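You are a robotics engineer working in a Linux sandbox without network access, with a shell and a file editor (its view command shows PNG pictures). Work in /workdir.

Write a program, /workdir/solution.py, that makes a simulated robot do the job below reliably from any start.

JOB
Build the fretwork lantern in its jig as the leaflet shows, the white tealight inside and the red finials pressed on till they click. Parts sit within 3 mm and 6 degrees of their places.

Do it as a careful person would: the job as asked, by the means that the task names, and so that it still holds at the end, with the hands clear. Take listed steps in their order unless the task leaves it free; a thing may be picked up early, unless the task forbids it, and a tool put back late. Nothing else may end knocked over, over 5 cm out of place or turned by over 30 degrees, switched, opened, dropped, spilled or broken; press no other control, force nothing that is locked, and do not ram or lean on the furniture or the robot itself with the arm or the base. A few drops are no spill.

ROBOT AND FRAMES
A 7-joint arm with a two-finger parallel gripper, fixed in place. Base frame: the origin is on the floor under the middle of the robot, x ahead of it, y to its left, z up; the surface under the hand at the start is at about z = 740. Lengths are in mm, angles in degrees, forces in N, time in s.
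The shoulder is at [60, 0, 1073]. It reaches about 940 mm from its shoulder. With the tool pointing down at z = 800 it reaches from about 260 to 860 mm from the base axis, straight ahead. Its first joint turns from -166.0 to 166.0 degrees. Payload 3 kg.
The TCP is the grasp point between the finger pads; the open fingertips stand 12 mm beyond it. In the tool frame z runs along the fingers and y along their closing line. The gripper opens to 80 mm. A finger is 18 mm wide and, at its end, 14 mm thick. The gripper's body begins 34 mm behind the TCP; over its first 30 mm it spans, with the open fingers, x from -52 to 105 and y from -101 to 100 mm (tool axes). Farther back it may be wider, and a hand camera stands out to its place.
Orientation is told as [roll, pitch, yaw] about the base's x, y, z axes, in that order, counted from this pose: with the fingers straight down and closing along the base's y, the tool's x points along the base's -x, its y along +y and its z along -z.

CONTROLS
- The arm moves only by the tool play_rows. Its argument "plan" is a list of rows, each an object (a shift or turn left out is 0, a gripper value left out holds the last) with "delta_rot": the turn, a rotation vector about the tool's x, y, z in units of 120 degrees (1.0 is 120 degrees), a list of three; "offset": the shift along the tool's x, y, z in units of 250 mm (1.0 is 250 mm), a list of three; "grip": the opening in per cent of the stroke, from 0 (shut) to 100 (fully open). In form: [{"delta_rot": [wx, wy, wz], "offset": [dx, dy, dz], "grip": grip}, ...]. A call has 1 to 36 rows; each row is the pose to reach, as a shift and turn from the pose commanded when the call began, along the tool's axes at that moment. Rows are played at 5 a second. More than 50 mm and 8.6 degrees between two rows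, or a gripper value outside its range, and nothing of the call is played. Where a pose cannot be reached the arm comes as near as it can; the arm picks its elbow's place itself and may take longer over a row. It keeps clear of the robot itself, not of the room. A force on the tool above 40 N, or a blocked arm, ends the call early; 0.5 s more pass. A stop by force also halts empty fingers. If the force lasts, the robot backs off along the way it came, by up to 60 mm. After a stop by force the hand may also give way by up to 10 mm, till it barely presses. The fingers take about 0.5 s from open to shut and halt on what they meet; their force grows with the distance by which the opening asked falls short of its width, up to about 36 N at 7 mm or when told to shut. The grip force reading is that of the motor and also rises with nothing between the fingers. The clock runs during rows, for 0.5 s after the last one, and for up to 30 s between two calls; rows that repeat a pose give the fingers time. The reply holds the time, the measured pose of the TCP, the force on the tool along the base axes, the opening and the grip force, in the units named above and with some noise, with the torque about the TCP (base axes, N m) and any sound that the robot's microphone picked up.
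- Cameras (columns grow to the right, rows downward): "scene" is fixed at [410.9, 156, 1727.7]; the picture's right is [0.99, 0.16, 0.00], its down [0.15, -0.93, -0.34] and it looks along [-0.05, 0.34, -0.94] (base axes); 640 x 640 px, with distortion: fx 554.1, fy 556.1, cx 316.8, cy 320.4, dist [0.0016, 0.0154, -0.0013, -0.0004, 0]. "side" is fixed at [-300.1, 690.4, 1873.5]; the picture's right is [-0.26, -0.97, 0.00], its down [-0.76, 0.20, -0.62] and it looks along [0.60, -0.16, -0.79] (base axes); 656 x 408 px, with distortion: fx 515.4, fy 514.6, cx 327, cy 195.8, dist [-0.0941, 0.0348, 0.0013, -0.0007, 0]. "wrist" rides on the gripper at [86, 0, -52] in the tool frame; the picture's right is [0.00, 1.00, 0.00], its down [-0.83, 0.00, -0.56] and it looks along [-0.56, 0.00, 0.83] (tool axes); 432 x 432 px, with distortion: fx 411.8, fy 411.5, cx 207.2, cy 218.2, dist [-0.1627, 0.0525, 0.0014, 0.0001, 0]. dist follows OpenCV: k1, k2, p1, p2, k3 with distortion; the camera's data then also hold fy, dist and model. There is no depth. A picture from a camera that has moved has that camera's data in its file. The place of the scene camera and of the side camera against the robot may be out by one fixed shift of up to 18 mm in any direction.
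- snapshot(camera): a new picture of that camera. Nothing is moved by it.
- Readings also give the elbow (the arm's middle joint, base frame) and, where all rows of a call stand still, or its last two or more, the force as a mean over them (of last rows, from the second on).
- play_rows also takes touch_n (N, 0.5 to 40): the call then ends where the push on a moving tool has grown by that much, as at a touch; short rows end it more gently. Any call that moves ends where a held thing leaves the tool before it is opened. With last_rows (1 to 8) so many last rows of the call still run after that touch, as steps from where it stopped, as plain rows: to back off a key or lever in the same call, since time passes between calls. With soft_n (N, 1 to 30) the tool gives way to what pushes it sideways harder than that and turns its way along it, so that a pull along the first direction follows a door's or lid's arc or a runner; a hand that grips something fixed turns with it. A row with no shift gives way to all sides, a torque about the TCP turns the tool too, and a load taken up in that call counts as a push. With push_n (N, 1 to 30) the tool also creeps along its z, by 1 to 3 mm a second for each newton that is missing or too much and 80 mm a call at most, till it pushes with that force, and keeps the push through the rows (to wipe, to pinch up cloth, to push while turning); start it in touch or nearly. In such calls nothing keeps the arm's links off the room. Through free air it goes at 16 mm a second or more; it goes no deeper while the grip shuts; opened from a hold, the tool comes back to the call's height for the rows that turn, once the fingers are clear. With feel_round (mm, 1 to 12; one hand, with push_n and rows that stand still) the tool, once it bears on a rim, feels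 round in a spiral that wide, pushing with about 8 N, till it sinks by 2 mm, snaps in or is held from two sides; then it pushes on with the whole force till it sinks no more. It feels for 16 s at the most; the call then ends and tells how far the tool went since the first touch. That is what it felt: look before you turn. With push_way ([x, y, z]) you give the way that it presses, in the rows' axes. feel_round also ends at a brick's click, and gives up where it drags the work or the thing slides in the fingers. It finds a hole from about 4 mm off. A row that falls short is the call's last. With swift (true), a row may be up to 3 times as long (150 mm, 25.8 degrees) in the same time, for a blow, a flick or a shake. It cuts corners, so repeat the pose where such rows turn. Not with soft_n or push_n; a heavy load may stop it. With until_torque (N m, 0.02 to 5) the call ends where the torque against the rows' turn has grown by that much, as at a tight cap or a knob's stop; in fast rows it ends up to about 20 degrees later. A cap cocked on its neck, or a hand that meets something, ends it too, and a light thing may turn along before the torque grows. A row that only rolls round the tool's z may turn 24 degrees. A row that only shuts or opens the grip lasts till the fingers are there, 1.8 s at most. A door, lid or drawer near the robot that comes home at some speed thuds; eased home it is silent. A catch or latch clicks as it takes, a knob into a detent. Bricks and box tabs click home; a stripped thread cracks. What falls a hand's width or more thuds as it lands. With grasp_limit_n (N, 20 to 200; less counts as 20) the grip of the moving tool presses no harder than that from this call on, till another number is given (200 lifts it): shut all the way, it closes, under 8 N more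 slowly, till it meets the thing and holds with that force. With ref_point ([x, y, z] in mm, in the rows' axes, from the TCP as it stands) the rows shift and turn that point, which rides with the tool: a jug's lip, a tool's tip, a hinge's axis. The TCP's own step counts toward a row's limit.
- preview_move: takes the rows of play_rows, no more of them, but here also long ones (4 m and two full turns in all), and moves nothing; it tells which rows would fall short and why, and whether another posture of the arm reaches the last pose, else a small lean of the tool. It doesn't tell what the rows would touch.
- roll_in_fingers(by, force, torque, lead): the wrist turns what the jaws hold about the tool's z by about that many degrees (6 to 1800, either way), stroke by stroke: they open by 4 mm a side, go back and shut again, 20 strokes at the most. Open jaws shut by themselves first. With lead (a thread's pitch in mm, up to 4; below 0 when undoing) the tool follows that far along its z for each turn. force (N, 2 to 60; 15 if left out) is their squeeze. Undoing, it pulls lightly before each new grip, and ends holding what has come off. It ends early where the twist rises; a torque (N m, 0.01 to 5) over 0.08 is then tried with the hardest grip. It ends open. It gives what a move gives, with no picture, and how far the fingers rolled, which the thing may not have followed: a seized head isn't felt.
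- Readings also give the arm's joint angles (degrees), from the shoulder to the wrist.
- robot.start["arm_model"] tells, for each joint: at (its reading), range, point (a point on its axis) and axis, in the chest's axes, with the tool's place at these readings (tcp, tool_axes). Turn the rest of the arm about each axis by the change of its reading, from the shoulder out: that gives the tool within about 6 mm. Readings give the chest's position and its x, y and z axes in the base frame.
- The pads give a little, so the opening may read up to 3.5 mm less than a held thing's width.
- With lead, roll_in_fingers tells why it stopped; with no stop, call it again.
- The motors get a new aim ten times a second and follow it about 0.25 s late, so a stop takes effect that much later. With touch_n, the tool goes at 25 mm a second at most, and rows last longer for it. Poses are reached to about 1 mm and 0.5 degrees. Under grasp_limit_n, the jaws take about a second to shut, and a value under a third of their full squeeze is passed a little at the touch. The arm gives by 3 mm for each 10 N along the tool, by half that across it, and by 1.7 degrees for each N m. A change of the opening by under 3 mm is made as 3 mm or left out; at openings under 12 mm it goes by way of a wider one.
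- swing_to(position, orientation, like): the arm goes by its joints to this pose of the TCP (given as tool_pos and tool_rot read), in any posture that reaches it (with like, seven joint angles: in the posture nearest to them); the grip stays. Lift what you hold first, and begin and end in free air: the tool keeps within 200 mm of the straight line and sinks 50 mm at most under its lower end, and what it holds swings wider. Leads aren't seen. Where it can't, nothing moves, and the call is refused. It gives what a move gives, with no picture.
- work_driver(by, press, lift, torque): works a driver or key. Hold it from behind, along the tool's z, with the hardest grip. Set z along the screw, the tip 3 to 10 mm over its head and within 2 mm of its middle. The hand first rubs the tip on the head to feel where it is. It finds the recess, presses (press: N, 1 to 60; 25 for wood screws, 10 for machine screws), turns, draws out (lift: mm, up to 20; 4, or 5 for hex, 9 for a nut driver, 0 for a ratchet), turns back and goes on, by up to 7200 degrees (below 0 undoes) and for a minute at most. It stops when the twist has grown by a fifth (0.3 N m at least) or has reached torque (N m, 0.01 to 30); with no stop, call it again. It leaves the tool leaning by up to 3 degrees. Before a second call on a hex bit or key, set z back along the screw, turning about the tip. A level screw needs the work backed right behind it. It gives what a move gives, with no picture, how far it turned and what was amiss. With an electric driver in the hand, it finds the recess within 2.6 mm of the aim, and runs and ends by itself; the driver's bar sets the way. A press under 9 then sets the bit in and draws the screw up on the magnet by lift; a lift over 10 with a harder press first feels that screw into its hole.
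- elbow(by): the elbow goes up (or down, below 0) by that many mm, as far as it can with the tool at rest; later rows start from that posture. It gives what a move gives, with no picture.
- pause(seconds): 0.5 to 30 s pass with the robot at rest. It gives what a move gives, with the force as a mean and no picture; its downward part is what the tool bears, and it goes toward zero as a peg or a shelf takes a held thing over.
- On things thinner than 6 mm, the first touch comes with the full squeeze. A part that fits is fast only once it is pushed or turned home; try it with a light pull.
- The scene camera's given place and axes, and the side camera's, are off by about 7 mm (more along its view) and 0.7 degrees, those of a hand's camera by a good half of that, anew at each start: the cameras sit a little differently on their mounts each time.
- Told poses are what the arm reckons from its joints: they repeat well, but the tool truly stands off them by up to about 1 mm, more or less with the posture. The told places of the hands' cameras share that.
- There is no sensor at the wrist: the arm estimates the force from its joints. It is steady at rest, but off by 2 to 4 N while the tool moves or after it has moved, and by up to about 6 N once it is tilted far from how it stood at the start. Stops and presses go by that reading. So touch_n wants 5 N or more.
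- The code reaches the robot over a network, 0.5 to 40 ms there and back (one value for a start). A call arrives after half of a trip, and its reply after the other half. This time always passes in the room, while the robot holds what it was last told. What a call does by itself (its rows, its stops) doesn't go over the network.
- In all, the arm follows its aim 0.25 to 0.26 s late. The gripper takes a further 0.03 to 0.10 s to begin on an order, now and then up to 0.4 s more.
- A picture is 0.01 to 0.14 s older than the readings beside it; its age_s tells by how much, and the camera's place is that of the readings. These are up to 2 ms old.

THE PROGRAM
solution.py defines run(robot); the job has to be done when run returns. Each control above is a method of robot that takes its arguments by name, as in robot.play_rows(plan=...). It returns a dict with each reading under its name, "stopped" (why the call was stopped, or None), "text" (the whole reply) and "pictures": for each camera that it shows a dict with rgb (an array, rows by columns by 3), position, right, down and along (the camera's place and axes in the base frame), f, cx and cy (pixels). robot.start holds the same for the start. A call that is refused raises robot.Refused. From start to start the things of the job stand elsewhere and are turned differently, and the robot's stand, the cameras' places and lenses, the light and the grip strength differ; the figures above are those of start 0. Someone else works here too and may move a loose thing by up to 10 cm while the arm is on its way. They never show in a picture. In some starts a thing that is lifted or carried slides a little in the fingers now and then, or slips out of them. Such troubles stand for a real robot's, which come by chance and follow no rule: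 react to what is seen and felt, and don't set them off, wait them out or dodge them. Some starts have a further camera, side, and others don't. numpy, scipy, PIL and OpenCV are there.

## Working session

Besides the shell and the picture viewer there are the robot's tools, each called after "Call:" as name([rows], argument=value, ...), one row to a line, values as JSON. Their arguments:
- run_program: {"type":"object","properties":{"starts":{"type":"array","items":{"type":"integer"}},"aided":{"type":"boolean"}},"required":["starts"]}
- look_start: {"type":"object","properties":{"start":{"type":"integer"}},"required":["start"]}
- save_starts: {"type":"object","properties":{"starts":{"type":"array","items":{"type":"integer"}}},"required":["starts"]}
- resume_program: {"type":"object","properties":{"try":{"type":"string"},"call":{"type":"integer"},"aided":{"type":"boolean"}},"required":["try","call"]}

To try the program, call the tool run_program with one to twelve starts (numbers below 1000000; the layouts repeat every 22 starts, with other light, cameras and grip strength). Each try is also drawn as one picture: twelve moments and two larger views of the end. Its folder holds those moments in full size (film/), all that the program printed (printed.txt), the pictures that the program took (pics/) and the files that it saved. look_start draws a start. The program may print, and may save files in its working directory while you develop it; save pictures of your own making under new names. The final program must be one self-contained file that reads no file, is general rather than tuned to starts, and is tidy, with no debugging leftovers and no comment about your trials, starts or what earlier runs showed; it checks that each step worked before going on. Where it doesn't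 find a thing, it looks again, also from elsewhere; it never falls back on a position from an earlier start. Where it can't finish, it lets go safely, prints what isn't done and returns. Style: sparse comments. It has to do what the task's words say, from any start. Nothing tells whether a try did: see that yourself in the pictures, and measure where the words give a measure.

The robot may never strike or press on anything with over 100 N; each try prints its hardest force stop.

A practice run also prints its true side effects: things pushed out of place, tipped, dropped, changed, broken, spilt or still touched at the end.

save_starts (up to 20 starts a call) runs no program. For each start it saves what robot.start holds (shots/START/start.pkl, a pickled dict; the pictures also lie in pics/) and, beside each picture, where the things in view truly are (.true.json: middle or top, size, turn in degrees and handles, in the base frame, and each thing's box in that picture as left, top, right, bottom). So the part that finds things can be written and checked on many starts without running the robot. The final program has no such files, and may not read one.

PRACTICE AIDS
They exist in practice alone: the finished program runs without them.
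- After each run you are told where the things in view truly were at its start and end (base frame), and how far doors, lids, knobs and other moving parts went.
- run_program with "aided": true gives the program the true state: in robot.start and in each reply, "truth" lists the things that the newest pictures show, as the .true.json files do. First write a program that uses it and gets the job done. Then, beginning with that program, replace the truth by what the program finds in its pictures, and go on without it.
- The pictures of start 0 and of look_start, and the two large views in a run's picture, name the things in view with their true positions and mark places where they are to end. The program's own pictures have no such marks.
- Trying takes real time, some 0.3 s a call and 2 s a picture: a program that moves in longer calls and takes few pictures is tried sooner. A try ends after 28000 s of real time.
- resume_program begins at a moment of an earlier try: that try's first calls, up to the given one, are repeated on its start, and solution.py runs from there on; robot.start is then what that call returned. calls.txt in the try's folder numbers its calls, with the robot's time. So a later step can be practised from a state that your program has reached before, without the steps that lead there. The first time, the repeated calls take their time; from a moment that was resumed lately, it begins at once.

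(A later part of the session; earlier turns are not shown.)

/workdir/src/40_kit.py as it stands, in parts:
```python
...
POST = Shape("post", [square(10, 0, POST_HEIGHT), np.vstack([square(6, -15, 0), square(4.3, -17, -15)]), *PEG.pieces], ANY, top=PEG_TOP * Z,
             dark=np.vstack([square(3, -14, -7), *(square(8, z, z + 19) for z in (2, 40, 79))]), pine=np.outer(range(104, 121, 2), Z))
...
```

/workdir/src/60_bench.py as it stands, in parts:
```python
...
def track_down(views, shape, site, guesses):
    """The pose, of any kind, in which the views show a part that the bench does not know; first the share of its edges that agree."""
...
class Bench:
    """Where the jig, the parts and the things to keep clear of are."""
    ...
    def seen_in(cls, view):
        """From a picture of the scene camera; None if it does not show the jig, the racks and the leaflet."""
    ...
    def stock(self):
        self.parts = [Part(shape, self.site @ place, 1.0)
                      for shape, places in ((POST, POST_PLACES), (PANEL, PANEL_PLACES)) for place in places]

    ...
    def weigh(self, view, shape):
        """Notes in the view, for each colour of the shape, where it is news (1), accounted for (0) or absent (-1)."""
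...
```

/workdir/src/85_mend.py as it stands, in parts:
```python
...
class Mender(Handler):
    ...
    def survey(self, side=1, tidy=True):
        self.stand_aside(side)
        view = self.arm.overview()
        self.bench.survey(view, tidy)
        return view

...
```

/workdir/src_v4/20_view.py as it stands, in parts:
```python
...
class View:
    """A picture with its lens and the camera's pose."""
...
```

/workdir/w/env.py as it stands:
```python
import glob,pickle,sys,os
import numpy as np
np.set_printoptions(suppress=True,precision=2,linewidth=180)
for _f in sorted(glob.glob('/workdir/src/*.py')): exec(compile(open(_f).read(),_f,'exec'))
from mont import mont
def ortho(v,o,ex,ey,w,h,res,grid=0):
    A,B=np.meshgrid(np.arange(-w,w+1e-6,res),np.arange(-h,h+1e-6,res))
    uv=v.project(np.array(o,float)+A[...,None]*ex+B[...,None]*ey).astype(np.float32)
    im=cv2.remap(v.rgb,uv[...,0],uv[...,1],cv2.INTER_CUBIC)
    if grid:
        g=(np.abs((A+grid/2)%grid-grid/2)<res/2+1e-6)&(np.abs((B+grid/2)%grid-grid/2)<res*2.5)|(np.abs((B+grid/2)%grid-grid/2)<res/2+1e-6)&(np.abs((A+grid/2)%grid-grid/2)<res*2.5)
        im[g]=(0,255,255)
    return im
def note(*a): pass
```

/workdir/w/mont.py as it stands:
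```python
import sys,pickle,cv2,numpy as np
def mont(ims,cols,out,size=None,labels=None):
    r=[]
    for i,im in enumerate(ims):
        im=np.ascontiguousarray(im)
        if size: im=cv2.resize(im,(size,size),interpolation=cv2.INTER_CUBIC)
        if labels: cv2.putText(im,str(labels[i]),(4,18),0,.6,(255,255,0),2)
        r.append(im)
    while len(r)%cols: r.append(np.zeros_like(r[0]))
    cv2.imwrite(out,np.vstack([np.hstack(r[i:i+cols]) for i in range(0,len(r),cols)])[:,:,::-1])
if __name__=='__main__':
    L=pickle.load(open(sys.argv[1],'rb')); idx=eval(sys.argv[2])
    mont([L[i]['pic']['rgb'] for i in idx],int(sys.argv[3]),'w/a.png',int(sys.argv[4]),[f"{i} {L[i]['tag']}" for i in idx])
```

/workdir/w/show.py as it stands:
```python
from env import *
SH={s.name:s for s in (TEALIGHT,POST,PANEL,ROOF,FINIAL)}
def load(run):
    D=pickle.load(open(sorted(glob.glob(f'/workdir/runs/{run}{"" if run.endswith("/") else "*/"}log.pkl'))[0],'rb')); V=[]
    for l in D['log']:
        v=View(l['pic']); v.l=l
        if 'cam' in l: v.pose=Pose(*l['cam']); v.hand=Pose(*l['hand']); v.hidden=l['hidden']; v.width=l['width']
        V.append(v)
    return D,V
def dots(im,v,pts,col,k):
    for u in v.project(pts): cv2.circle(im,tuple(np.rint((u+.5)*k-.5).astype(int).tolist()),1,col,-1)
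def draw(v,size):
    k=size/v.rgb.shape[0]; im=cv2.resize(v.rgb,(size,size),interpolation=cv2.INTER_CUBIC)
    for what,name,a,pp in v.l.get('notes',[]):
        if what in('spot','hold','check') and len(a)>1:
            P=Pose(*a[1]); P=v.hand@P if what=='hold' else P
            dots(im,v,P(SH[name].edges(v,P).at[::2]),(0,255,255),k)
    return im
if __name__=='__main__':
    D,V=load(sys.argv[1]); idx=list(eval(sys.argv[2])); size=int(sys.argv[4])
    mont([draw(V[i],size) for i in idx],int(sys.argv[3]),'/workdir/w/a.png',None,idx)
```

```bash
cd /workdir && cat src/85_mend.py src/90_job.py dev/debug.py dev/drop.py dev/e9.py dev/p3.py
```

```text
# ---------------------------------------------------------------- putting things right

def pushes(part, table):
    """Ways to push a part along: the tool behind it, the direction, and a cost."""
    points, flattest = part.pose(np.vstack(part.shape.pieces)), min(part.pose.R.T, key=lambda axis: abs(axis[2]))
    for bearing in heading(flattest) + np.arange(0, 360, 30 if part.shape in (TEALIGHT, FINIAL) else 90):
        way = Rz(bearing) @ X
        along = (points - part.middle) @ way
        floor = max(points[along < along.min() + 20, 2].min(), table) + 1.2
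        for yaw in range(0, 360, 30):
            for pitch in (0, 20, 35, -20) if yaw % 180 == 90 or part.shape is not PANEL else (0,):
                yield over(part.middle + (along.min() - 21) * way, bearing + yaw, pitch, floor), way, 0.3 * abs(pitch) + 15 * (yaw % 90 > 0)


def arc(wall, yaw, length, angles):
    """The tool's poses in which the edge of a fingertip turns a panel up about its foot at the wall."""
    return [wall @ Pose([14 + length * np.cos(a) + 2.5 * np.sin(a), 0, 12 + length * np.sin(a) + 1.2 * np.cos(a)], tool(yaw))
            for a in np.radians(angles)]


class Mender(Handler):
    """Finds parts that have got away, and brings them to where they can be taken the right way."""

    def survey(self, side=1, tidy=True):
        self.stand_aside(side)
        view = self.arm.overview()
        self.bench.survey(view, tidy)
        return view

    def look_for(self, shape, near, overview):
        """Looks from all sides for a part that the bench does not know. Gives it, or None."""
        bench, pose = self.bench, None
        views, spot = [bench.weigh(overview, shape)], vec(*near[:2], bench.table + 40)
        for distance, yaws in ((390, (0, 120, 240)), (290, (45, 135, 225, 315)), (240, (0, 90, 180, 270))):
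            for yaw in yaws:
                view = self.view_of(spot, distance, (5, 20, -10), (yaw, yaw - 25, yaw + 25))
                views += [bench.weigh(view, shape)] if view else []
            share, pose = track_down(views, shape, bench.site, [pose] if pose else [])
            note("looked for", None, shape.name, share, pose and bench.site.inv()(pose(shape.middle)), pose and (bench.site.R.T @ pose.R)[:, 2])
            if share > 0.55 and len(views) > 4 and np.linalg.norm(pose(shape.middle) - spot) < 60:
                poses = alike(shape, right_way_up(views, pose) if shape is PANEL else pose)
                return Part(shape, min(poses, key=lambda pose: pose.R[2, 0]), 1.0, astray=True)
            if share > 0.25:
                spot = pose(shape.middle)

    def recover(self):
        """Frees the hand and finds afresh the part that it was busy with."""
        self.let_go()
        bench, near, part = self.bench, self.arm.pose.p, self.busy
        if part:
            self.arm.move(self.arm.pose.at_height(max(near[2], bench.table + 200)))
            overview = self.survey(tidy=False)
            bench.parts = [other for other in bench.parts if other is not part]
            found = part.shape in bench.missing() and self.look_for(part.shape, near, overview)
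            if found:
                bench.parts.append(part if part.same_as(found) else found)
            self.busy = None

    def read_grooves(self, post):
        """Turns the post's pose so that its grooves face +x and +y."""
        view = self.view_of(post.pose([0, 0, POST_HEIGHT]), 160, (34, 20))
        if not view:
            raise Mishap("a post's grooves cannot be seen")
        post.pose = locate(view, PEG, [post.pose], post.pose + POST_HEIGHT * Z, 4, (5, 5, 0.01, 0.01, 0.01, 0.01))[1]
        spots = [[(Rz(yaw) @ vec(x, y, POST_HEIGHT)) for x in (7, 8.5) for y in ys] for ys in ((-2, 0, 2), (6, 7, 8)) for yaw in (0, 90, 180, 270)]
        rgb = np.log(view.sample(view.project(post.pose(spots))) + 4)
        odd = np.abs((rgb[:4] - np.median(rgb[4:], axis=(0, 1))) @ np.array([[3, -3, 0], [0.3, 0.3, 0]]).T).sum(2).mean(1)
        note("grooves", post, odd)
        post.pose = post.pose @ Pose(R=Rz(90 * (odd + np.roll(odd, -1)).argmax()))

    def ways_to_take(self, part):
        return any_grasps(part, self.bench.table) if part.astray else loose_grasps(part) if part.shape is FINIAL else grasps(part)

    def lay_aside(self, part):
        """Moves a part to a free spot where it can be taken the right way. False if there is no way."""
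        bench, shape = self.bench, part.shape
        obstacles = bench.obstacles(part) + [LANTERN.placed(bench.base)]
        poses = [bench.site @ Pose([x, y, 0], Rz(yaw)) @ AT_REST[shape]
                 for x in (-140, -175, -210, -245) for y in range(-240, 241, 40) for yaw in range(0, 360, 45)]
        wanted = [box.placed(other.pose, 90) for other in bench.parts if other.astray and other is not part for box in other.shape.boxes]
        room = clearance(carried(shape.boxes, *as_arrays(poses)), obstacles + wanted)
        laid = [Part(shape, pose, 0) for pose, gap in zip(poses, room) if gap > 28]
        if not laid:
            return False
        cost = self.judge([grasps(option)[0].pose for option in laid], 45, obstacles)[1]
        cost += 0.02 * np.array([np.linalg.norm(option.middle - part.middle) for option in laid])
        plan = self.pick(part, self.ways_to_take, [laid[i].pose for i in np.argsort(cost)[:16] if np.isfinite(cost[i])])
        if plan:
            self.set_down(*plan, 25)
            part.astray, self.busy = shape not in LOOSE, None
        return bool(plan)

    def put_in_rack(self, part):
        """Stands a post or a panel in a free place of its rack. False if there is no way."""
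        bench = self.bench
        places, depth = (POST_PLACES, TENON) if part.shape is POST else (PANEL_PLACES, SLOT_DEPTH)
        poses = [pose for place in places for pose in alike(part.shape, bench.site @ place)]
        room = clearance(carried(part.shape.boxes, *as_arrays(poses)), [box for other in bench.parts if other is not part for box in other.boxes()])
        if self.put_in(part, self.ways_to_take, [pose for pose, gap in zip(poses, room) if gap > 5], depth) is None:
            return False
        if part.shape is POST:
            self.read_grooves(part)
        part.astray, self.busy = False, None
        return True

    def push(self, part, start, q, shift):
        """Comes down beside the part with shut fingers and pushes it. False if it met something on the way."""
        arm, self.busy = self.arm, part
        arm.grip(0)
        self.travel(start + 65 * Z, q)
        if not arm.move(start, step=5, touch_n=7):
            raise Mishap(f"the fingers met something beside the {part.shape.name}")
        arm.settle(start)
        note("push", part, self.bench.site.inv()(start.p), self.bench.site.R.T @ shift, np.round(arm.reply["tool_rot"]))
        return arm.move(start + shift, step=3, touch_n=7)

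    def shove(self, part, badness):
        """Pushes a part along to where its place is least bad. False if no push helps."""
        obstacles, steps = self.bench.obstacles(part), np.arange(0, 181, 20)
        starts, ways, cost = zip(*pushes(part, self.bench.table))
        shifts = (np.array(ways)[:, None] * steps[:, None]).reshape(-1, 3)
        q, tight = self.judge([start + step * way for start, way in zip(starts, ways) for step in steps], 0, obstacles)
        q, tight = q.reshape(len(starts), -1, 7), tight.reshape(len(starts), -1)
        moved = carried(part.shape.boxes, part.pose.p + shifts + 3 * Z, np.tile(part.pose.R, (len(shifts), 1, 1)))
        tight[clearance(moved, obstacles).reshape(tight.shape) < -2] = np.inf
        tight[:, 1:][np.abs(np.diff(q, axis=1)).max(2) > 30] = np.inf
        tight[clearance(carried(BODY, *as_arrays(starts)), part.boxes()) < 12] = np.inf
        gain = (badness(part.middle[None]) - badness(part.middle + shifts)).reshape(tight.shape)
        worth = np.where(gain > 8, gain - 0.05 * steps - 0.5 * (np.maximum.accumulate(tight, 1) + np.vstack(cost)), -np.inf)
        i, k = np.unravel_index(worth.argmax(), worth.shape)
        if np.isinf(worth[i, k]):
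            return False
        self.push(part, starts[i], q[i, 0], (steps[k] + 8) * ways[i])
        self.arm.move(self.arm.pose + -5 * ways[i])
        self.recover()
        return True

    def make_room(self, part):
        """Pushes a part away from other things, within easy reach. False if no push helps."""
        obstacles = self.bench.obstacles(part)
        return self.shove(part, lambda points: (np.abs(np.hypot(*points.T[:2]) - 560) - 130).clip(0) - distances(points, obstacles).clip(0, 120))

    def side_to_raise(self, part, wall):
        """The hand's turn and posture in which it can raise a panel at that wall, or None."""
        for yaw in (90, 270):
            q, cost = self.judge(arc(wall, yaw, 170, [0]) + arc(wall, yaw, 85, range(0, 91, 10)), 0, self.bench.obstacles(part))
            if np.isfinite(cost).all() and np.abs(np.diff(q[:, 6])).max() < 90:
                return yaw, q[0]

    def raise_panel(self, part):
        """Works a panel that lies flat toward the end of a rack, and there turns it up on edge. False if there is no way."""
        arm, zones, lane = self.arm, [], [LANE.placed(self.bench.site)]
        for wall, half in RACK_ENDS:
            wall = self.bench.site @ wall
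            ahead, aside, height = wall.inv()(part.middle)
            here = wall @ Pose([0, aside, 0])
            side = 0 < ahead < 122 and abs(aside) < half - 6 and height < 6 and self.side_to_raise(part, here)
            if side:
                break
            if self.side_to_raise(part, wall):
                zones.append(Box([70, 20 - half, 0], [105, half - 20, 200], wall))
        else:
            return bool(zones) and self.shove(part, lambda points: distances(points, zones) + 2 * distances(points, lane))
        yaw, q = side
        start, end = (arc(here, yaw, length, [0])[0] for length in (here.inv()(part.pose(PANEL.pieces[0]))[:, 0].max() + 8, 80))
        self.push(part, start, q, end.p - start.p)
        length = here.inv()(arm.pose.p)[0] - 14
        note("at wall", part, length, wrap(part.pose.yaw - wall.yaw, 90))
        if abs(wrap(part.pose.yaw - wall.yaw, 90)) < 12 and length < 103:
            arm.move(*arc(here, yaw, length - 1.3, np.arange(2.5, 91, 2.5)), rest=2)
            arm.move(arm.aim + 6 * Z, step=1)
        self.recover()
        return True

    def put_right(self, part):
        """Brings a part nearer to a pose from which it can be built in. False if there is no way."""
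        if self.lay_aside(part) if part.shape in LOOSE else self.put_in_rack(part) or self.lay_aside(part) and self.put_in_rack(part):
            return True
        return self.raise_panel(part) if part.shape is PANEL else self.make_room(part)


# ---------------------------------------------------------------- the job

class Builder(Mender):

    def begin(self):
        for side in (1, -1):
            self.stand_aside(side)
            view = self.arm.overview()
            self.bench = Bench.seen_in(view)
            if self.bench:
                break
        else:
            raise Mishap("the jig is not to be seen")
        self.bench.stock()
        self.bench.survey(view)
        self.calibrate()
        self.bench.stock()
        for post in self.bench.waiting(POST):
            self.read_grooves(post)
        self.survey()

    def find(self, shape):
        """The loose parts of that kind. If none is known, it looks again, and then from close by."""
        bench = self.bench
        for side in (1, -1):
            if not bench.waiting(shape):
                self.survey(side)
        for x, y in ((0, 0), (60, 220), (0, 440), (-220, 330), (-220, 110), (-220, -110), (-220, -330), (0, -440), (60, -220), (240, -330)):
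            if not bench.waiting(shape) and shape in LOOSE:
                view = self.view_of(bench.site([x, y, 0]), 380)
                if view:
                    bench.search(view)
        for y in (0, 250):
            if not bench.waiting(shape):
                bench.parts += filter(None, [self.look_for(shape, bench.site([0, y, 0]), self.survey(tidy=False))])
        if not bench.waiting(shape):
            raise Trouble(f"a {shape.name} is nowhere to be seen")
        return bench.waiting(shape)[::1 if shape in LOOSE else -1]

    def places(self, offset, yaws):
        return [self.bench.base @ Pose(offset, Rz(yaw)) for yaw in yaws]

    def build_one(self, shape, *place):
        """Builds in a part of that kind; first it sees to those gone astray, and makes room where none can be taken."""
        moved = []
        for _ in range(24):
            parts = self.find(shape)
            if any(self.put_right(part) for part in self.bench.parts if part.astray):
                continue
            if any(self.build_in(part, *place) for part in parts if not part.astray):
                return
            near = [other for kind in LOOSE[::-1] for other in self.bench.waiting(kind)
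                    if other not in moved and any(np.linalg.norm(other.middle - part.middle) < 130 for part in parts)]
            moved.append(next(filter(self.lay_aside, near), None) or next(filter(self.make_room, near), None))
            if not moved[-1]:
                break
        raise Mishap(f"no {shape.name} can be taken")

    def free_finials(self):
        """Takes away the finials that the finished lantern would shut in."""
        bench = self.bench
        for part in bench.waiting(FINIAL):
            later = bench.fixtures() + bench.others + [LANTERN.placed(bench.base)]
            if not any(cost < 25 for cost, *_ in self.rank(loose_grasps(part), later)):
                note("shut in", part, bench.site.inv()(part.middle))
                self.lay_aside(part)

    def set_tealight(self):
        if not self.bench.count(TEALIGHT):
            self.build_one(TEALIGHT, self.places([0, 0, RECESS], range(0, 360, 30)), BASE_TOP - RECESS)

    def set_posts(self):
        for k in (1, 0, 2, 3)[self.bench.count(POST):]:
            i, j = CORNERS[k]
            self.free_finials()
            self.build_one(POST, self.places([i * SPAN, j * SPAN, BASE_TOP], [90 * k]), TENON)

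    def set_panels(self):
        for yaw in (-90, 0, 180, 90)[self.bench.count(PANEL):]:
            self.build_one(PANEL, self.places(Rz(yaw) @ vec(SPAN, 0, BASE_TOP), [yaw + 90, yaw - 90]), POST_HEIGHT)

    def set_roof(self):
        self.survey()
        if not self.bench.count(ROOF):
            self.build_one(ROOF, self.places([0, 0, BASE_TOP + POST_HEIGHT], (0, 90, 180, 270)), PEG_TOP - POST_HEIGHT)

    def set_finials(self):
        self.survey()
        for i, j in CORNERS[self.bench.count(FINIAL):]:
            self.build_one(FINIAL, self.places([i * SPAN, j * SPAN, BASE_TOP + POST_HEIGHT + ROOF_THICK], range(0, 360, 15)), 12)

    def persist(self, step):
        """Does the step; after a mishap it frees the hand, looks afresh and takes it up again."""
        for attempt in range(12):
            try:
                if attempt:
                    self.recover()
                return step()
            except Mishap as mishap:
                note("MISHAP", None, str(mishap))
                note("look", self.held)
                last = mishap
        raise Trouble(last)


def run(robot):
    builder = Builder(robot)
    steps = [("finding the jig", builder.begin), ("the tealight", builder.set_tealight), ("the posts", builder.set_posts),
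             ("the panels", builder.set_panels), ("the roof", builder.set_roof), ("the finials", builder.set_finials)]
    try:
        while steps:
            builder.persist(steps[0][1])
            steps.pop(0)
    except (Trouble, robot.Refused) as trouble:
        print(f"Stopped: {trouble}. Not done: {', '.join(name for name, _ in steps)}.")
    for finish in (builder.let_go, builder.stand_aside):
        with contextlib.suppress(Trouble, robot.Refused):
            finish()


# ---- dev only
import pickle, time, traceback
np.set_printoptions(suppress=True, precision=2, linewidth=220)
LOG = []; B = [None]; T0 = time.time(); OUT = open('notes.txt', 'w')
def say(*a):
    print(*a, file=OUT, flush=True)
def _truth(part, near):
    t = [x for x in (LAST[0] or []) if part.shape.name in x['name']]
    return min(t, key=lambda x: np.linalg.norm(np.array(x['centre']) - near), default=None)
LAST = [None]
def rel(a, b):
    d = a.inv() @ b
    return np.r_[d.p, turn_of(d.R)]
def note(what, part=None, *a):
    b = B[0]; arm = b.arm
    if what == 'look':
        arm.look(); t = _truth(part, arm.pose.p) if part else None
        if t: say(f"{arm.reply['clock']:6.1f} #{len(LOG)-1} look {part.shape.name} w {arm.width}", arm.pose.inv()(t['centre']).round(1), t['tilt'])
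        return
    s = f"{arm.reply['clock']:6.1f} #{len(LOG)-1} {what} {part.shape.name if part else ''}"
    if LOG: LOG[-1].setdefault('notes', []).append((what, part.shape.name if part else None, [(x.p, x.R) if isinstance(x, Pose) else x for x in a if not isinstance(x, Grasp)], (part.pose.p, part.pose.R) if part else None))
    if what == 'spot':
        t = _truth(part, a[1](part.shape.middle))
        say(s, f'{a[0]:.2f}', 'moved', a[1].p - part.pose.p, np.round(part.pose.gap(a[1])[1], 1), 'site', b.bench.site.inv()(a[1].p), ('true', np.array(t['centre']) - a[1](part.shape.middle)) if t else '')
    elif what == 'hold':
        if a[0]: say(s, 'SLID', a[0])
    elif what == 'check':
        say(s, f'{a[0]:.2f}', a[2])
    elif what == 'grip':
        say(s, a[0], 'F', arm.reply['grasp_force'], arm.force, 'err', rel(a[1].pose, arm.pose), 'rot', np.round(arm.reply['tool_rot']), 'q', arm.q.round())
    else:
        say(s, *a, 'z', round(arm.pose.p[2], 1), 'F', arm.force, 'STOP' if arm.stopped else '')
_look, _over, _read = Arm.look, Arm.overview, Arm.read
def look(self):
    rep = self.robot.snapshot(camera='wrist'); LAST[0] = rep.get('truth')
    class R: snapshot = staticmethod(lambda camera: rep)
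    robot, self.robot = self.robot, R
    try: v = _look(self)
    finally: self.robot = robot
    b = B[0]
    LOG.append(dict(pic=rep['pictures']['wrist'], truth=rep.get('truth'), cam=(v.pose.p, v.pose.R), hand=(v.hand.p, v.hand.R), told=(v.told.p, v.told.R), joints=v.joints, width=self.width, hidden=v.hidden.copy(),
                    held=b.held.shape.name if b.held else None, hold=(b.hold.p, b.hold.R) if b.held else None, clock=self.reply['clock']))
    return v
def overview(self, camera='scene'):
    rep = self.robot.snapshot(camera=camera); LAST[0] = rep.get('truth')
    LOG.append(dict(pic=rep['pictures'][camera], truth=rep.get('truth'), scene=True, clock=self.reply['clock']))
    return View(rep['pictures'][camera])
KEYS = {'heard', 'mean force', "joints allow a turn about the tool's z of", 'stopped', 'text', 'clock', 'tool_pos', 'tool_rot', 'contact_force', 'wrist_torque', 'width', 'grasp_force', 'joint angles', 'elbow', 'chest position', 'chest axes', 'pictures', 'arm_model', 'truth', 'taken', 'stops so far'}
def read(self, reply):
    _read(self, reply)
    extra = {k: v for k, v in reply.items() if k not in KEYS and not k.startswith('stopped in')}
    if extra or reply.get('heard') or (self.stopped and 'as much as was asked' not in str(self.stopped)): say(f"{reply['clock']:6.1f}    >>", str(self.stopped)[:90], extra, reply.get('heard'), 'z', round(self.pose.p[2], 1), 'F', self.force, 'w', self.width)
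Arm.look, Arm.overview, Arm.read = look, overview, read
_init, _cal = Mover.__init__, Mover.calibrate
def init(self, robot):
    B[0] = self; _init(self, robot)
def calibrate(self):
    _cal(self); say('mount', rel(MOUNT, self.arm.mount), 'je', self.arm.joint_error, 'site', self.bench.site.p, round(self.bench.site.yaw, 2), 'base', rel(self.bench.site, self.bench.base))
Mover.__init__, Mover.calibrate = init, calibrate
_run = run
def run(robot):
    try: _run(robot)
    except Exception: say(traceback.format_exc()); print(traceback.format_exc()[-600:])
    b = B[0]
    print('clock', b.arm.reply['clock'], 'real', round(time.time() - T0))
    pickle.dump(dict(log=LOG, site=(b.bench.site.p, b.bench.site.R) if b.bench else None, base=(b.bench.base.p, b.bench.base.R) if b.bench else None), open('log.pkl', 'wb'))
_look_for = Builder.look_for
def look_for(self, shape, near, overview):
    n0 = len(LOG)
    for t in LAST[0] or []:
        if shape.name in t['name'] and all(np.linalg.norm(p.middle - t['centre']) > 8 for p in self.bench.parts): say('   true', t['name'], self.bench.site.inv()(t['centre']).round(), t['tilt'], round(wrap(t['yaw'] - self.bench.site.yaw)))
    b = self.bench
    LOG[-1].setdefault('hunts', []).append(dict(shape=shape.name, near=near, first=n0, eye=(b.eye.p, b.eye.R), leaflet=(b.leaflet.p, b.leaflet.R), others=[(o.pose.p, o.pose.R, o.half) for o in b.others],
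        parts=[(p.shape.name, p.pose.p, p.pose.R, p.slack, p.built) for p in b.parts]))
    h = LOG[-1]['hunts'][-1]
    found = _look_for(self, shape, near, overview); pose = found and found.pose
    h['last'] = len(LOG)
    if pose:
        t = _truth(Part(shape, pose, 0), pose(shape.middle))
        if t: say('   FOUND err', np.array(t['centre']) - pose(shape.middle), 'tilt', t['tilt'], round(np.degrees(np.arccos(pose.R[2, 2])), 1))
    return found
Builder.look_for = look_for
RNG = [None]
def drop_in_transit(b, goal, like, u):
    arm = b.arm; (first, last), postures = b.route(goal, like)
    P = [arm.pose.toward(first, t) for t in np.linspace(0, 1, 7)[1:]]
    q = np.linspace(postures[1], postures[-2], max(14, int(np.abs(postures[1] - postures[-2]).max() / 7)))
    P += [Pose(p, R) for p, R in zip(*arm.chain.forward(q)[:2])][1:] + [last.toward(goal, t) for t in np.linspace(0, 1, 4)[1:]] + [goal] * 2
    k = int(u * (len(P) - 2)); P = P[:k + 2]; w = arm.width
    while len(P) > 30:
        arm.play(P[:20]); P = P[20:]; k -= 20
    back = arm.aim.inv()
    rows = [{"offset": (d.p / 250).tolist(), "delta_rot": (turn_of(d.R) / 120).tolist()} for d in (back @ p for p in P)]
    for r in rows[k:]: r['grip'] = (w + 8) / 0.8
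    arm.read(arm.robot.play_rows(plan=rows)); arm.aim = arm.pose
    say('DROP', b.held.shape.name, round(u, 2), 'at', b.bench.site.inv()(arm.pose.p))
    arm.grip(0)
import sys
_travel = Mover.travel
PLAN = {}
def travel(self, goal, like=None, detour=True):
    if self.held and PLAN.get(self.held.shape) and not self.held.astray and like is not None and sys._getframe(1).f_code.co_name == 'put_in':
        u = PLAN[self.held.shape].pop(0)
        if u is not None:
            drop_in_transit(self, goal, like, u)
            raise Mishap('dropped (dev)')
    return _travel(self, goal, like, detour)
Mover.travel = travel
def _run(robot):
    b = Builder(robot); rng = np.random.default_rng(int(abs(robot.start['tool_pos'][0] * 10) + abs(robot.start['tool_pos'][1] * 1000)))
    U = lambda: rng.uniform(0.02, 0.98)
    PLAN.update(DROPS(rng, U))
    say({k.name: v for k, v in PLAN.items()})
    for step in (b.begin, b.set_tealight, b.set_posts, b.set_panels, b.set_roof, b.set_finials)[:UPTO]:
        try: b.persist(step)
        except Trouble as e:
            say('TROUBLE', step.__name__, e); print('TROUBLE', step.__name__, e)
            break
    b.let_go(); b.stand_aside()
UPTO = 6
def DROPS(rng, U):
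    V = lambda: rng.uniform(0.1, 0.9)
    return {POST: [None] * rng.integers(4) + [V()], PANEL: [None] * rng.integers(4) + [V()], FINIAL: [None] * rng.integers(3) + [V(), None, V()]}
```

```bash
cd /workdir && cp -r src src_v5 && ls runs/025_start35 runs/025_start35/pics | head -80; tail -n 12 runs/025_start35/notes.txt | cut -c1-220; cat runs/025_start35/printed.txt | tail -n 5; tail -n 5 runs/025_start35/calls.txt | cut -c1-250; cat w/mkres.py; cat w/hunt.py; cat w/sub.py
```

```text
runs/025_start35:
calls.txt
film
film.png
notes.txt
pics
printed.txt
solution.py

runs/025_start35/pics:
000_scene.json
000_scene.png
000_side.json
000_side.png
000_wrist.json
000_wrist.png
004_scene.json
004_scene.png
009_wrist.json
009_wrist.png
014_wrist.json
014_wrist.png
019_wrist.json
019_wrist.png
023_wrist.json
023_wrist.png
028_wrist.json
028_wrist.png
033_wrist.json
033_wrist.png
038_wrist.json
038_wrist.png
043_wrist.json
043_wrist.png
049_wrist.json
049_wrist.png
054_wrist.json
054_wrist.png
057_wrist.json
057_wrist.png
060_wrist.json
060_wrist.png
064_wrist.json
064_wrist.png
067_scene.json
067_scene.png
073_wrist.json
073_wrist.png
080_wrist.json
080_wrist.png
082_wrist.json
082_wrist.png
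086_wrist.json
086_wrist.png
087_wrist.json
087_wrist.png
093_wrist.json
093_wrist.png
096_wrist.json
096_wrist.png
102_wrist.json
102_wrist.png
109_wrist.json
109_wrist.png
111_wrist.json
111_wrist.png
115_wrist.json
115_wrist.png
122_wrist.json
122_wrist.png
125_wrist.json
125_wrist.png
130_wrist.json
130_wrist.png
136_wrist.json
136_wrist.png
138_wrist.json
138_wrist.png
141_wrist.json
141_wrist.png
 145.9 #33 check post 0.62 [ 0.51 -0.67  0.62]
 149.7 #34 spot post 0.91 moved [-0.26  0.05 -0.  ] 0.1 site [-28.1  170.14  22.  ] ('true', array([-0.12, -0.25,  3.  ]))
 158.1 #34 grip post 19.6 F 43.0 [0.1 0.3 0.8] err [ 0.27  0.4  -0.02  0.01 -0.1  -0.19] rot [  0.  -0. 180.] q [  20.   28.    0.  113.   -0.   39. -160.]
 158.1 #35 look post w 19.6 [-0.3 -0.1 41. ] 0
 159.3 #36 look post w 19.6 [-0.3 -0.  41. ] 0
DROP post 0.52 at [ 16.83 106.47 163.32]
 164.7 #36 MISHAP  dropped (dev) z 903.2 F [-1.6  1.2  0.8] 
 164.7 #37 look post w 0.0 [-48.4 109.   88.3] 0
 164.7 #37 let go post z 903.2 F [-1.6  1.2  0.8] 
   true grooved post [-66. 106.  10.] 90 -80
 190.2 #41 tracked  [155.12 154.51 154.21] [0.81 0.79 0.93 0.93 0.78 0.65 0.8  0.8  0.92] z 1079.6 F [0.9 1.4 0.5] 
 190.2 #41 looked for  post 0.9309309309309309 [-63.08 106.28  10.15] [-0.98 -0.18  0.  ] z 1079.6 F [0.9 1.4 0.5] 
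171 211.4 s play_rows
172 211.5 s snapshot
173 218.6 s swing_to
174 219.5 s play_rows
175 219.6 s snapshot
# usage: mkres.py run/ hunt_index  -> dev/res.py (resumed(robot) gives a Builder), prints the call number
from hunt import *
import re
run,k=sys.argv[1],int(sys.argv[2])
b,shape,views,t,i=hunts(run)[k]
v=views[-1]; m=v.hand.inv()@v.pose
l=[l for l in open(f'/workdir/runs/{run}notes.txt') if l.startswith('mount')][0]
je=[float(x) for x in re.search(r'je \[(.*?)\]',l)[1].split()]
P=lambda a:f'Pose({a.p.tolist()},{a.R.tolist()})'
s=f'''
def resumed(robot):
    st = dict(robot.start); st['arm_model'] = {pickle.load(open(f"/workdir/shots/{int(run.split('start')[1][:-1])%22}/start.pkl","rb"))["arm_model"]!r} if 'arm_model' not in st else st['arm_model']
    b = Builder.__new__(Builder); B[0] = b; robot.start.update(arm_model=st['arm_model'])
    b.arm = Arm(robot); b.held = b.hold = b.busy = b.grasp = b.gripped = b.source = None; b.failed = []
    b.arm.mount, b.arm.joint_error = {P(m)}, np.array({je}); b.arm.read(b.arm.reply); b.arm.aim = b.arm.pose
    b.bench = Bench({P(b.site)}, {P(b.eye)}, {P(b.leaflet)}); b.bench.base = {P(b.base)}
    b.bench.others = [{",".join(f"Box(-vec(*{o.half.tolist()}),{o.half.tolist()},{P(o.pose)})" for o in b.others)}]
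    b.bearing = {heading(views[0].on_level(views[0].centre,TABLE)[0])}
'''
for p in b.parts: s+=f'    b.bench.parts.append(Part({p.shape.name.upper()}, {P(p.pose)}, {p.slack})); b.bench.parts[-1].built = {p.built}\n'
for u in views: b.weigh(u,shape)
share,pose=track_down(views[:4],shape,b.site,[]); share,pose=track_down(views,shape,b.site,[pose])
pose=min(alike(shape,right_way_up(views,pose) if shape is PANEL else pose),key=lambda p:p.R[2,0])
s+=f'    return b, Part({shape.name.upper()}, {P(pose)}, 1.0, True)\n'
open('/workdir/dev/res.py','w').write(s)
c=views[0].l['clock']; print('clock',c, b.site.inv()(pose(shape.middle)), b.site.R.T@pose.R)
for l in open(f'/workdir/runs/{run}calls.txt'):
    mm=re.search(r'([\d.]+) s',l)
    if mm and abs(float(mm[1])-c)<1.5: print(l.strip()[:150])
from show import *
def hunts(run):
    D,V=load(run); out=[]
    for i,v in enumerate(V):
        for h in v.l.get('hunts',[]):
            b=Bench(Pose(*D['site']),Pose(*h['eye']),Pose(*h['leaflet'])); b.base=Pose(*D['base'])
            b.others=[Box(-hh,hh,Pose(p,R)) for p,R,hh in h['others']]
            for n,p,R,sl,bu in h['parts']:
                q=Part(SH[n],Pose(p,R),sl); q.built=bu; b.parts.append(q)
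            sc=[u for u in V[:i+1] if u.l.get('scene')][-1]; sc.pose=b.site@b.eye
            views=[sc]+V[h['first']:h.get('last',len(V))]
            shape=SH[h['shape']]
            tr=[t for u in views for t in u.l['truth'] or [] if shape.name in t['name']]
            known=[p.middle for p in b.parts if p.shape is shape]
            tr=[t for t in tr if all(np.linalg.norm(np.array(t['centre'])-k)>8 for k in known)]
            out.append((b,shape,views,tr[0] if tr else None,i))
    return out
def evid(v,shape):
    im=v.rgb.copy()
    for c,col in zip(shape.dabs,((0,255,0),(255,0,255))):
        im[v.evidence[c]>0.5]=col
    return im
if __name__=='__main__':
    ims=[]
    for run,k in eval(sys.argv[1]):
        b,shape,views,t,i=hunts(run)[k]
        for v in views[:4]:
            b.weigh(v,shape); ims+=[evid(v,shape) if len(sys.argv)>2 else v.rgb]
    mont(ims,4,'/workdir/w/a.png',400)
def sub(f,a,b):
    f='/workdir/src/'+f if '/' not in f else f
    s=open(f).read(); assert s.count(a)==1,(f,s.count(a),a); open(f,'w').write(s.replace(a,b))
def between(f,a,b,new):
    f='/workdir/src/'+f if '/' not in f else f
    s=open(f).read(); i=s.index(a); j=s.index(b,i) if b else len(s); open(f,'w').write(s[:i]+new+s[j:])
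```

```bash
cd /workdir && cat w/show.py | head -30; ls runs/025_start35/pics | tail -n 24 | grep png; for s in 37 43; do tail -n 3 runs/025_start$s/notes.txt | cut -c1-200; tail -n 2 runs/025_start$s/calls.txt; cat runs/025_start$s/printed.txt | tail -n 3; done; cat runs/025_start35/pics/175_wrist.json | head -50
```

```text
from env import *
SH={s.name:s for s in (TEALIGHT,POST,PANEL,ROOF,FINIAL)}
def load(run):
    D=pickle.load(open(sorted(glob.glob(f'/workdir/runs/{run}{"" if run.endswith("/") else "*/"}log.pkl'))[0],'rb')); V=[]
    for l in D['log']:
        v=View(l['pic']); v.l=l
        if 'cam' in l: v.pose=Pose(*l['cam']); v.hand=Pose(*l['hand']); v.hidden=l['hidden']; v.width=l['width']
        V.append(v)
    return D,V
def dots(im,v,pts,col,k):
    for u in v.project(pts): cv2.circle(im,tuple(np.rint((u+.5)*k-.5).astype(int).tolist()),1,col,-1)
def draw(v,size):
    k=size/v.rgb.shape[0]; im=cv2.resize(v.rgb,(size,size),interpolation=cv2.INTER_CUBIC)
    for what,name,a,pp in v.l.get('notes',[]):
        if what in('spot','hold','check') and len(a)>1:
            P=Pose(*a[1]); P=v.hand@P if what=='hold' else P
            dots(im,v,P(SH[name].edges(v,P).at[::2]),(0,255,255),k)
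    return im
if __name__=='__main__':
    D,V=load(sys.argv[1]); idx=list(eval(sys.argv[2])); size=int(sys.argv[4])
    mont([draw(V[i],size) for i in idx],int(sys.argv[3]),'/workdir/w/a.png',None,idx)
157_wrist.png
166_wrist.png
168_wrist.png
172_wrist.png
178_scene.png
181_wrist.png
185_wrist.png
188_wrist.png
192_wrist.png
195_wrist.png
199_wrist.png
202_wrist.png
   true grooved post [-14. 138.  30.] 79 4
 214.3 #44 tracked  [138.36 138.26 138.08] [0.73 0.74 0.63 0.72 0.71 0.72 0.72 0.72 0.72] z 1079.8 F [2.1 1.5 0.1] 
 214.3 #44 looked for  post 0.735202492211838 [-14.72 134.94  31.52] [-0.07  0.98  0.19] z 1079.8 F [2.1 1.5 0.1] 
185 243.7 s play_rows
186 243.7 s snapshot
   true grooved post [-42.  68.  31.] 68 -17
 195.9 #41 tracked  [115.92 115.87 113.63] [0.87 0.64 0.86 0.87 0.63 0.9  0.85 0.88 0.62] z 1079.6 F [-1.8 -2.8 -0.8] 
 195.9 #41 looked for  post 0.9027355623100304 [-40.73  70.5   30.26] [-0.32 -0.87  0.37] z 1079.6 F [-1.8 -2.8 -0.8] 
172 221.6 s play_rows
173 221.6 s snapshotcat: runs/025_start35/pics/175_wrist.json: No such file or directory
```

```bash
cd /workdir && cat w/env.py; cat runs/025_start35/pics/202_wrist.json; grep -h mount runs/025_start35/notes.txt; grep -c . runs/025_start35/printed.txt; grep -n "tracked" runs/025_start3[4689]/notes.txt | cut -c1-150 | head -20
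```

```text
import glob,pickle,sys,os
import numpy as np
np.set_printoptions(suppress=True,precision=2,linewidth=180)
for _f in sorted(glob.glob('/workdir/src/*.py')): exec(compile(open(_f).read(),_f,'exec'))
from mont import mont
def ortho(v,o,ex,ey,w,h,res,grid=0):
    A,B=np.meshgrid(np.arange(-w,w+1e-6,res),np.arange(-h,h+1e-6,res))
    uv=v.project(np.array(o,float)+A[...,None]*ex+B[...,None]*ey).astype(np.float32)
    im=cv2.remap(v.rgb,uv[...,0],uv[...,1],cv2.INTER_CUBIC)
    if grid:
        g=(np.abs((A+grid/2)%grid-grid/2)<res/2+1e-6)&(np.abs((B+grid/2)%grid-grid/2)<res*2.5)|(np.abs((B+grid/2)%grid-grid/2)<res/2+1e-6)&(np.abs((A+grid/2)%grid-grid/2)<res*2.5)
        im[g]=(0,255,255)
    return im
def note(*a): pass
{"position": [466.9, 195.8, 1002.4], "right": [0.3422, 0.9396, -0.0006], "down": [0.8223, -0.2992, 0.4841], "along": [0.4546, -0.1661, -0.8751], "f": 411.8, "cx": 207.2, "cy": 218.2, "fy": 411.5, "dist": [-0.1627, 0.0525, 0.0014, 0.0001, 0], "model": "radial", "age_s": 0.02}mount [-1.73 -1.53 -0.44 -0.21  0.41  0.02] je [ 0.    0.06  0.02 -0.07 -0.    0.01 -0.01] site [665.13  40.09 740.  ] -0.03 base [-0.04 -0.08  0.    0.    0.    0.01]
0
runs/025_start34/notes.txt:29: 149.3 #30 tracked  [123.12 122.35 121.74] [0.8  0.52 0.33 0.77 0.5  0.6  0.77 0.41 0.69] z 1079.2 F [-1.   1.7  0.4] 
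runs/025_start34/notes.txt:31: 175.1 #34 tracked  [205.89 202.41 199.23] [0.83 0.83 0.42 0.83 0.83 0.46 0.83 0.44 0.82 0.84] z 993.5 F [-0.5  1.4  0.2
runs/025_start34/notes.txt:92: 416.6 #75 tracked  [94.35 94.33 94.29] [0.97 0.98 0.98] z 1079.2 F [-0.6  0.1  0. ] 
runs/025_start34/notes.txt:94: 443.2 #79 tracked  [163.34 163.34 162.96] [0.88 0.88 0.88 0.88] z 958.3 F [-2.1  0.2 -0.3] 
runs/025_start34/notes.txt:100: 493.3 #83 tracked  [91.79 91.14 90.94] [0.99 1.   1.  ] z 1078.9 F [-1.9  0.6  0.6] 
runs/025_start34/notes.txt:102: 521.5 #87 tracked  [171.13 170.84 170.54] [0.88 0.88 0.88 0.88] z 959.1 F [-0.6  0.5  0.1] 
runs/025_start34/notes.txt:108: 577.2 #91 tracked  [94.56 94.25 94.1 ] [0.98 0.98 0.98] z 1079.7 F [-2.2  0.2  0.4] 
runs/025_start34/notes.txt:110: 603.8 #95 tracked  [174.39 174.1  173.75] [0.88 0.88 0.88 0.88] z 955.7 F [-0.8  0.3  0.2] 
runs/025_start36/notes.txt:60: 259.9 #53 tracked  [154.99 154.   151.05] [0.97 0.69 0.96 0.97 0.66 0.96 0.97 0.68 0.96] z 1079.5 F [-1.2  0.3 -0.1] 
runs/025_start36/notes.txt:62: 294.7 #57 tracked  [318.08 317.85 316.07] [0.94 0.44 0.38 0.94 0.45 0.38 0.94 0.46 0.38 0.94] z 1001.1 F [-2.2  1.1  0.
runs/025_start36/notes.txt:107: 472.6 #89 tracked  [37.08 36.27 35.18] [0.62 0.51 0.58] z 1080.1 F [-3.2  0.1 -0.4] 
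runs/025_start36/notes.txt:109: 500.0 #93 tracked  [118.56 114.28 110.05] [0.89 0.89 0.89 0.86] z 989.4 F [-2.   0.1 -0.2] 
runs/025_start38/notes.txt:39: 177.9 #38 tracked  [125.47 124.77 124.71] [0.88 0.53 0.89 0.9  0.88 0.88 0.89 0.45 0.89] z 1060.1 F [ 0.5  1.2 -0.1] 
runs/025_start38/notes.txt:41: 204.5 #42 tracked  [255.08 245.27 242.52] [0.9  0.9  0.45 0.9  0.44 0.9  0.89 0.89 0.45 0.9 ] z 1004.8 F [ 0.3 -0.6  0.
runs/025_start38/notes.txt:102: 437.3 #86 tracked  [60.9  60.79 59.95] [0.85 0.86 0.84] z 1078.6 F [ 0.  -2.1  1.2] 
runs/025_start38/notes.txt:104: 465.3 #90 tracked  [125.95 125.48 124.85] [0.84 0.84 0.84 0.83] z 973.8 F [-0.1 -1.1  2.4] 
runs/025_start39/notes.txt:55: 227.3 #50 tracked  [132.13 124.58 123.64] [0.9  0.65 0.94 0.94 0.57 0.94 0.93 0.93 0.93] z 1060.6 F [ 2.1  0.1 -0.4] 
runs/025_start39/notes.txt:57: 262.0 #54 tracked  [250.   249.29 248.32] [0.93 0.43 0.94 0.92 0.41 0.43 0.93 0.4  0.92 0.94] z 1005.4 F [2.5 0.1 1.4] 
runs/025_start39/notes.txt:94: 401.5 #80 tracked  [96. 96. 96.] [0.95 0.96 0.96] z 1061.9 F [ 1.1  0.6 -0.1] 
runs/025_start39/notes.txt:96: 429.5 #84 tracked  [190. 190. 190.] [0.76 0.76 0.76 0.76] z 961.3 F [ 1.4 -0.5 -1.1] 
```

```bash
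cd /workdir/w && cat > rep.py <<'E'
from env import *
import json,time,resource
from PIL import Image
def pic(f):
    d=json.load(open(f.replace('.png','.json'))); d['rgb']=np.array(Image.open(f).convert('RGB')); return d
run='/workdir/runs/025_start35/pics/'
sc=View(pic(run+'004_scene.png')); b=Bench.seen_in(sc); b.stock(); b.survey(sc)
print(resource.getrusage(0).ru_maxrss/1e3)
b.parts=[p for i,p in enumerate(b.parts) if i not in (1,2,3)]
views=[View(pic(run+'178_scene.png'))]; views[0].pose=b.site@b.eye
for n in (181,185,188,192,195,199,202):
    v=View(pic(run+f'{n}_wrist.png')); v.hand=v.pose; views.append(v)
t=time.process_time()
for v in views: b.weigh(v,POST)
print('weigh',time.process_time()-t,resource.getrusage(0).ru_maxrss/1e3); t=time.process_time()
s,p=track_down(views[:4],POST,b.site,[]); print(s,time.process_time()-t,resource.getrusage(0).ru_maxrss/1e3); t=time.process_time()
s,p=track_down(views,POST,b.site,[p]); print(s,time.process_time()-t,resource.getrusage(0).ru_maxrss/1e3)
E
time python3 rep.py; grep -h "real" ../runs/025_*/printed.txt; ls -la --time-style=full-iso ../runs/025_start3[457]/ | head -40
```

```text
222.736
weigh 13.173810772 231.556
0.7258566978193146 6.129135723000001 515.732
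0.7652081109925294 21.820113342 845.2
clock 745.9 real 688
clock 952.2 real 806
clock 540.5 real 574
clock 4815.8 real 3225
clock 1030.4 real 878
clock 784.8 real 762
clock 996.6 real 848
clock 330.6 real 397
clock 304.6 real 392
../runs/025_start34/:
total 95592
drwxr-xr-x   4 agent agent     4096 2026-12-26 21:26:48.363665270 +0000 .
drwxr-xr-x 106 agent agent     4096 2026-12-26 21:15:16.236906469 +0000 ..
-rw-r--r--   1 agent agent    10487 1970-01-01 00:00:00.000000000 +0000 calls.txt
drwxr-xr-x   2 agent agent     4096 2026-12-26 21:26:47.347665316 +0000 film
-rw-r--r--   1 agent agent  1041159 1970-01-01 00:00:00.000000000 +0000 film.png
-rw-r--r--   1 agent agent 96690815 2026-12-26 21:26:35.807665834 +0000 log.pkl
-rw-r--r--   1 agent agent    12504 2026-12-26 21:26:33.727665928 +0000 notes.txt
drwxr-xr-x   2 agent agent    12288 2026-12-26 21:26:33.700410025 +0000 pics
-rw-r--r--   1 agent agent       62 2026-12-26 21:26:35.591755897 +0000 printed.txt
-rw-r--r--   1 agent agent    89522 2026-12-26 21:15:06.153637816 +0000 solution.py

../runs/025_start35/:
total 1156
drwxr-xr-x   4 agent agent    4096 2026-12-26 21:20:12.203683061 +0000 .
drwxr-xr-x 106 agent agent    4096 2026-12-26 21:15:16.236906469 +0000 ..
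-rw-r--r--   1 agent agent    3571 1970-01-01 00:00:00.000000000 +0000 calls.txt
drwxr-xr-x   2 agent agent    4096 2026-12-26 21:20:10.095683156 +0000 film
-rw-r--r--   1 agent agent 1065604 1970-01-01 00:00:00.000000000 +0000 film.png
-rw-r--r--   1 agent agent    3435 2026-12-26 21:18:12.243688449 +0000 notes.txt
drwxr-xr-x   2 agent agent    4096 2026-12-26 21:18:39.551089829 +0000 pics
-rw-r--r--   1 agent agent       0 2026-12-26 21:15:16.580108343 +0000 printed.txt
-rw-r--r--   1 agent agent   89522 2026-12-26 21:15:16.253019622 +0000 solution.py

../runs/025_start37/:
total 1180
drwxr-xr-x   4 agent agent    4096 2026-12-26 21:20:34.511682060 +0000 .
drwxr-xr-x 106 agent agent    4096 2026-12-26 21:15:16.236906469 +0000 ..
-rw-r--r--   1 agent agent    3815 1970-01-01 00:00:00.000000000 +0000 calls.txt
drwxr-xr-x   2 agent agent    4096 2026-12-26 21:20:32.559682147 +0000 film
-rw-r--r--   1 agent agent 1092940 1970-01-01 00:00:00.000000000 +0000 film.png
-rw-r--r--   1 agent agent    3800 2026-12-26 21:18:18.827688153 +0000 notes.txt
drwxr-xr-x   2 agent agent    4096 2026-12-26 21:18:47.697249765 +0000 pics
-rw-r--r--   1 agent agent       0 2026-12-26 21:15:14.235696443 +0000 printed.txt
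-rw-r--r--   1 agent agent   89522 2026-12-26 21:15:13.910011073 +0000 solution.py
real	0m40.676s
user	0m43.133s
sys	0m4.225s
```

```bash
cd /workdir && grep -h -B3 -A4 "REFUSED" runs/025_start36/notes.txt runs/025_start41/notes.txt runs/025_start42/notes.txt | cut -c1-210; grep -l REFUSED runs/02[0-4]*/notes.txt; grep -h -i "refus" runs/025_start*/calls.txt | cut -c1-300 | head
```

```text
 709.6 #126 grip finial 18.5 F 28.8 [-2.4 -0.2  0.2] err [ 0.45 -0.41  0.31 -0.04  0.01  0.33] rot [  0.  25. -91.] q [ -7.  22.   3. 146.  62.  27.  27.]
 709.6 #127 look finial w 18.5 [-4.  -0.4  3.9] 90
 710.8 #128 look finial w 18.5 [-3.9  0.1  4.4] 90
 712.4 #128 REFUSED  [ -6.6 -10.2  -2.1 152.6  34.2  47.1  56.4] [ -25.55   43.18    6.05   85.03   54.4    87.72 -131.32] z 934.6 F [-3.   0.4 -1.1] 
 714.0    >> stopped in row 3: the held thing left the tool; the commanded pose is now the measured one {} thud z 938.3 F [-2.7  1.6 -0.2] w 0.0
 714.0 #128 MISHAP  stopped in row 3: the held thing left the tool; the commanded pose is now the measured one z 938.3 F [-2.7  1.6 -0.2] STOP
 714.0 #129 look finial w 0.0 [-88.  134.4  25.3] 0
 714.0 #129 let go finial z 938.3 F [-2.7  1.6 -0.2] STOP
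--
 343.6 #63 grip panel 3.4 F 45.0 [ 0.8 -1.   0. ] err [-0.07 -0.29 -0.23 -0.05 -0.02  0.03] rot [  0.  24. -45.] q [ 65.  74.   2.  38.  24.  62. 100.]
 343.6 #64 look panel w 3.4 [ 5.   0.1 48.8] 0
 344.8 #65 look panel w 3.4 [ 4.5  0.2 48.3] 0
 347.2 #65 REFUSED  [ 64.9  63.9  -0.1  30.6  23.3  75.3 105.5] [ 47.42  55.9    0.14  37.67   0.95 108.84   2.6 ] z 1015.8 F [ 0.9 -0.7  0.2] 
 362.7 #66 look panel w 3.4 [ 4.4 -0.5 48.6] 0
 372.6 #66 lowered panel [-0.29 -0.19 -0.97] z 863.1 F [0.  0.  0.6] 
 372.6 #67 look panel w 3.4 [ 3.8  0.2 48.8] 0
 375.0 #68 check panel 0.92 [-0.27  0.14  0.05]
--
 496.1 #87 grip panel 3.4 F 44.8 [ 0.4 -0.8  1. ] err [ 0.49 -0.05 -0.23  0.15  0.24 -0.02] rot [ -0.   0. 135.] q [ 70.  46.   3.  83.  -3.  51. -62.]
 496.1 #88 look panel w 3.4 [-16.7  -0.5  46.9] 55
 497.2 #89 look panel w 3.4 [-17.5  -0.2  47.2] 55
 498.4 #89 REFUSED  [ 70.4  37.6   2.   81.9  -1.7  60.5 -62.3] [56.24 45.22  8.48 79.11 61.03 55.68 69.66] z 948.9 F [-0.4 -0.6  0.9] 
 506.9 #90 look panel w 3.4 [-16.6   0.6  47. ] 0
 513.1 #90 lowered panel [-0.1   0.1   0.16] z 834.4 F [-0.8 -1.5  1.3] 
 513.1 #91 look panel w 3.4 [-16.4   0.5  47.5] 0
 521.4 #92 spot panel 0.95 moved [0.78 0.45 0.  ] 0.1 site [ 28.87 289.76   4.  ] ('true', array([-0.37,  0.36,  0.53]))
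--
  80.5 #15 grip tealight 37.0 F 22.1 [ 0.1 -0.5  2.4] err [-0.34  0.36 -0.08 -0.05  0.11 -0.05] rot [   0.   38. -160.] q [  25.   81.   -2.   48.   -7.   14. -169.]
  80.5 #16 look tealight w 37.0 [-6.2 -0.5  9.1] 0
  81.8 #17 look tealight w 37.0 [-6.4 -0.7  9.7] 0
  83.0 #17 REFUSED  [  25.5   64.6   -2.2   62.3   -5.1   15.2 -170.4] [ 30.12  61.45   0.44  60.5    7.35  54.59 -67.95] z 859.6 F [ 0.4 -0.8  0.3] 
  94.0 #18 look tealight w 37.0 [-8.   0.   9.5] 0
  94.0 #19 slip  0.0 52.64936963889384 52.64936963889384 [52.65] z 817.4 F [0.6 1.5 0.2] 
  98.2 #19 lowered tealight [ 0.52  0.22 -0.84] z 775.6 F [1.3 1.1 0.5] 
  98.2 #20 look tealight w 37.0 [-7.5  0.3  8.9] 0
runs/022_start22/notes.txt
runs/022_start25/notes.txt
runs/022_start26/notes.txt
runs/022_start27/notes.txt
runs/022_start30/notes.txt
runs/022_start31/notes.txt
```

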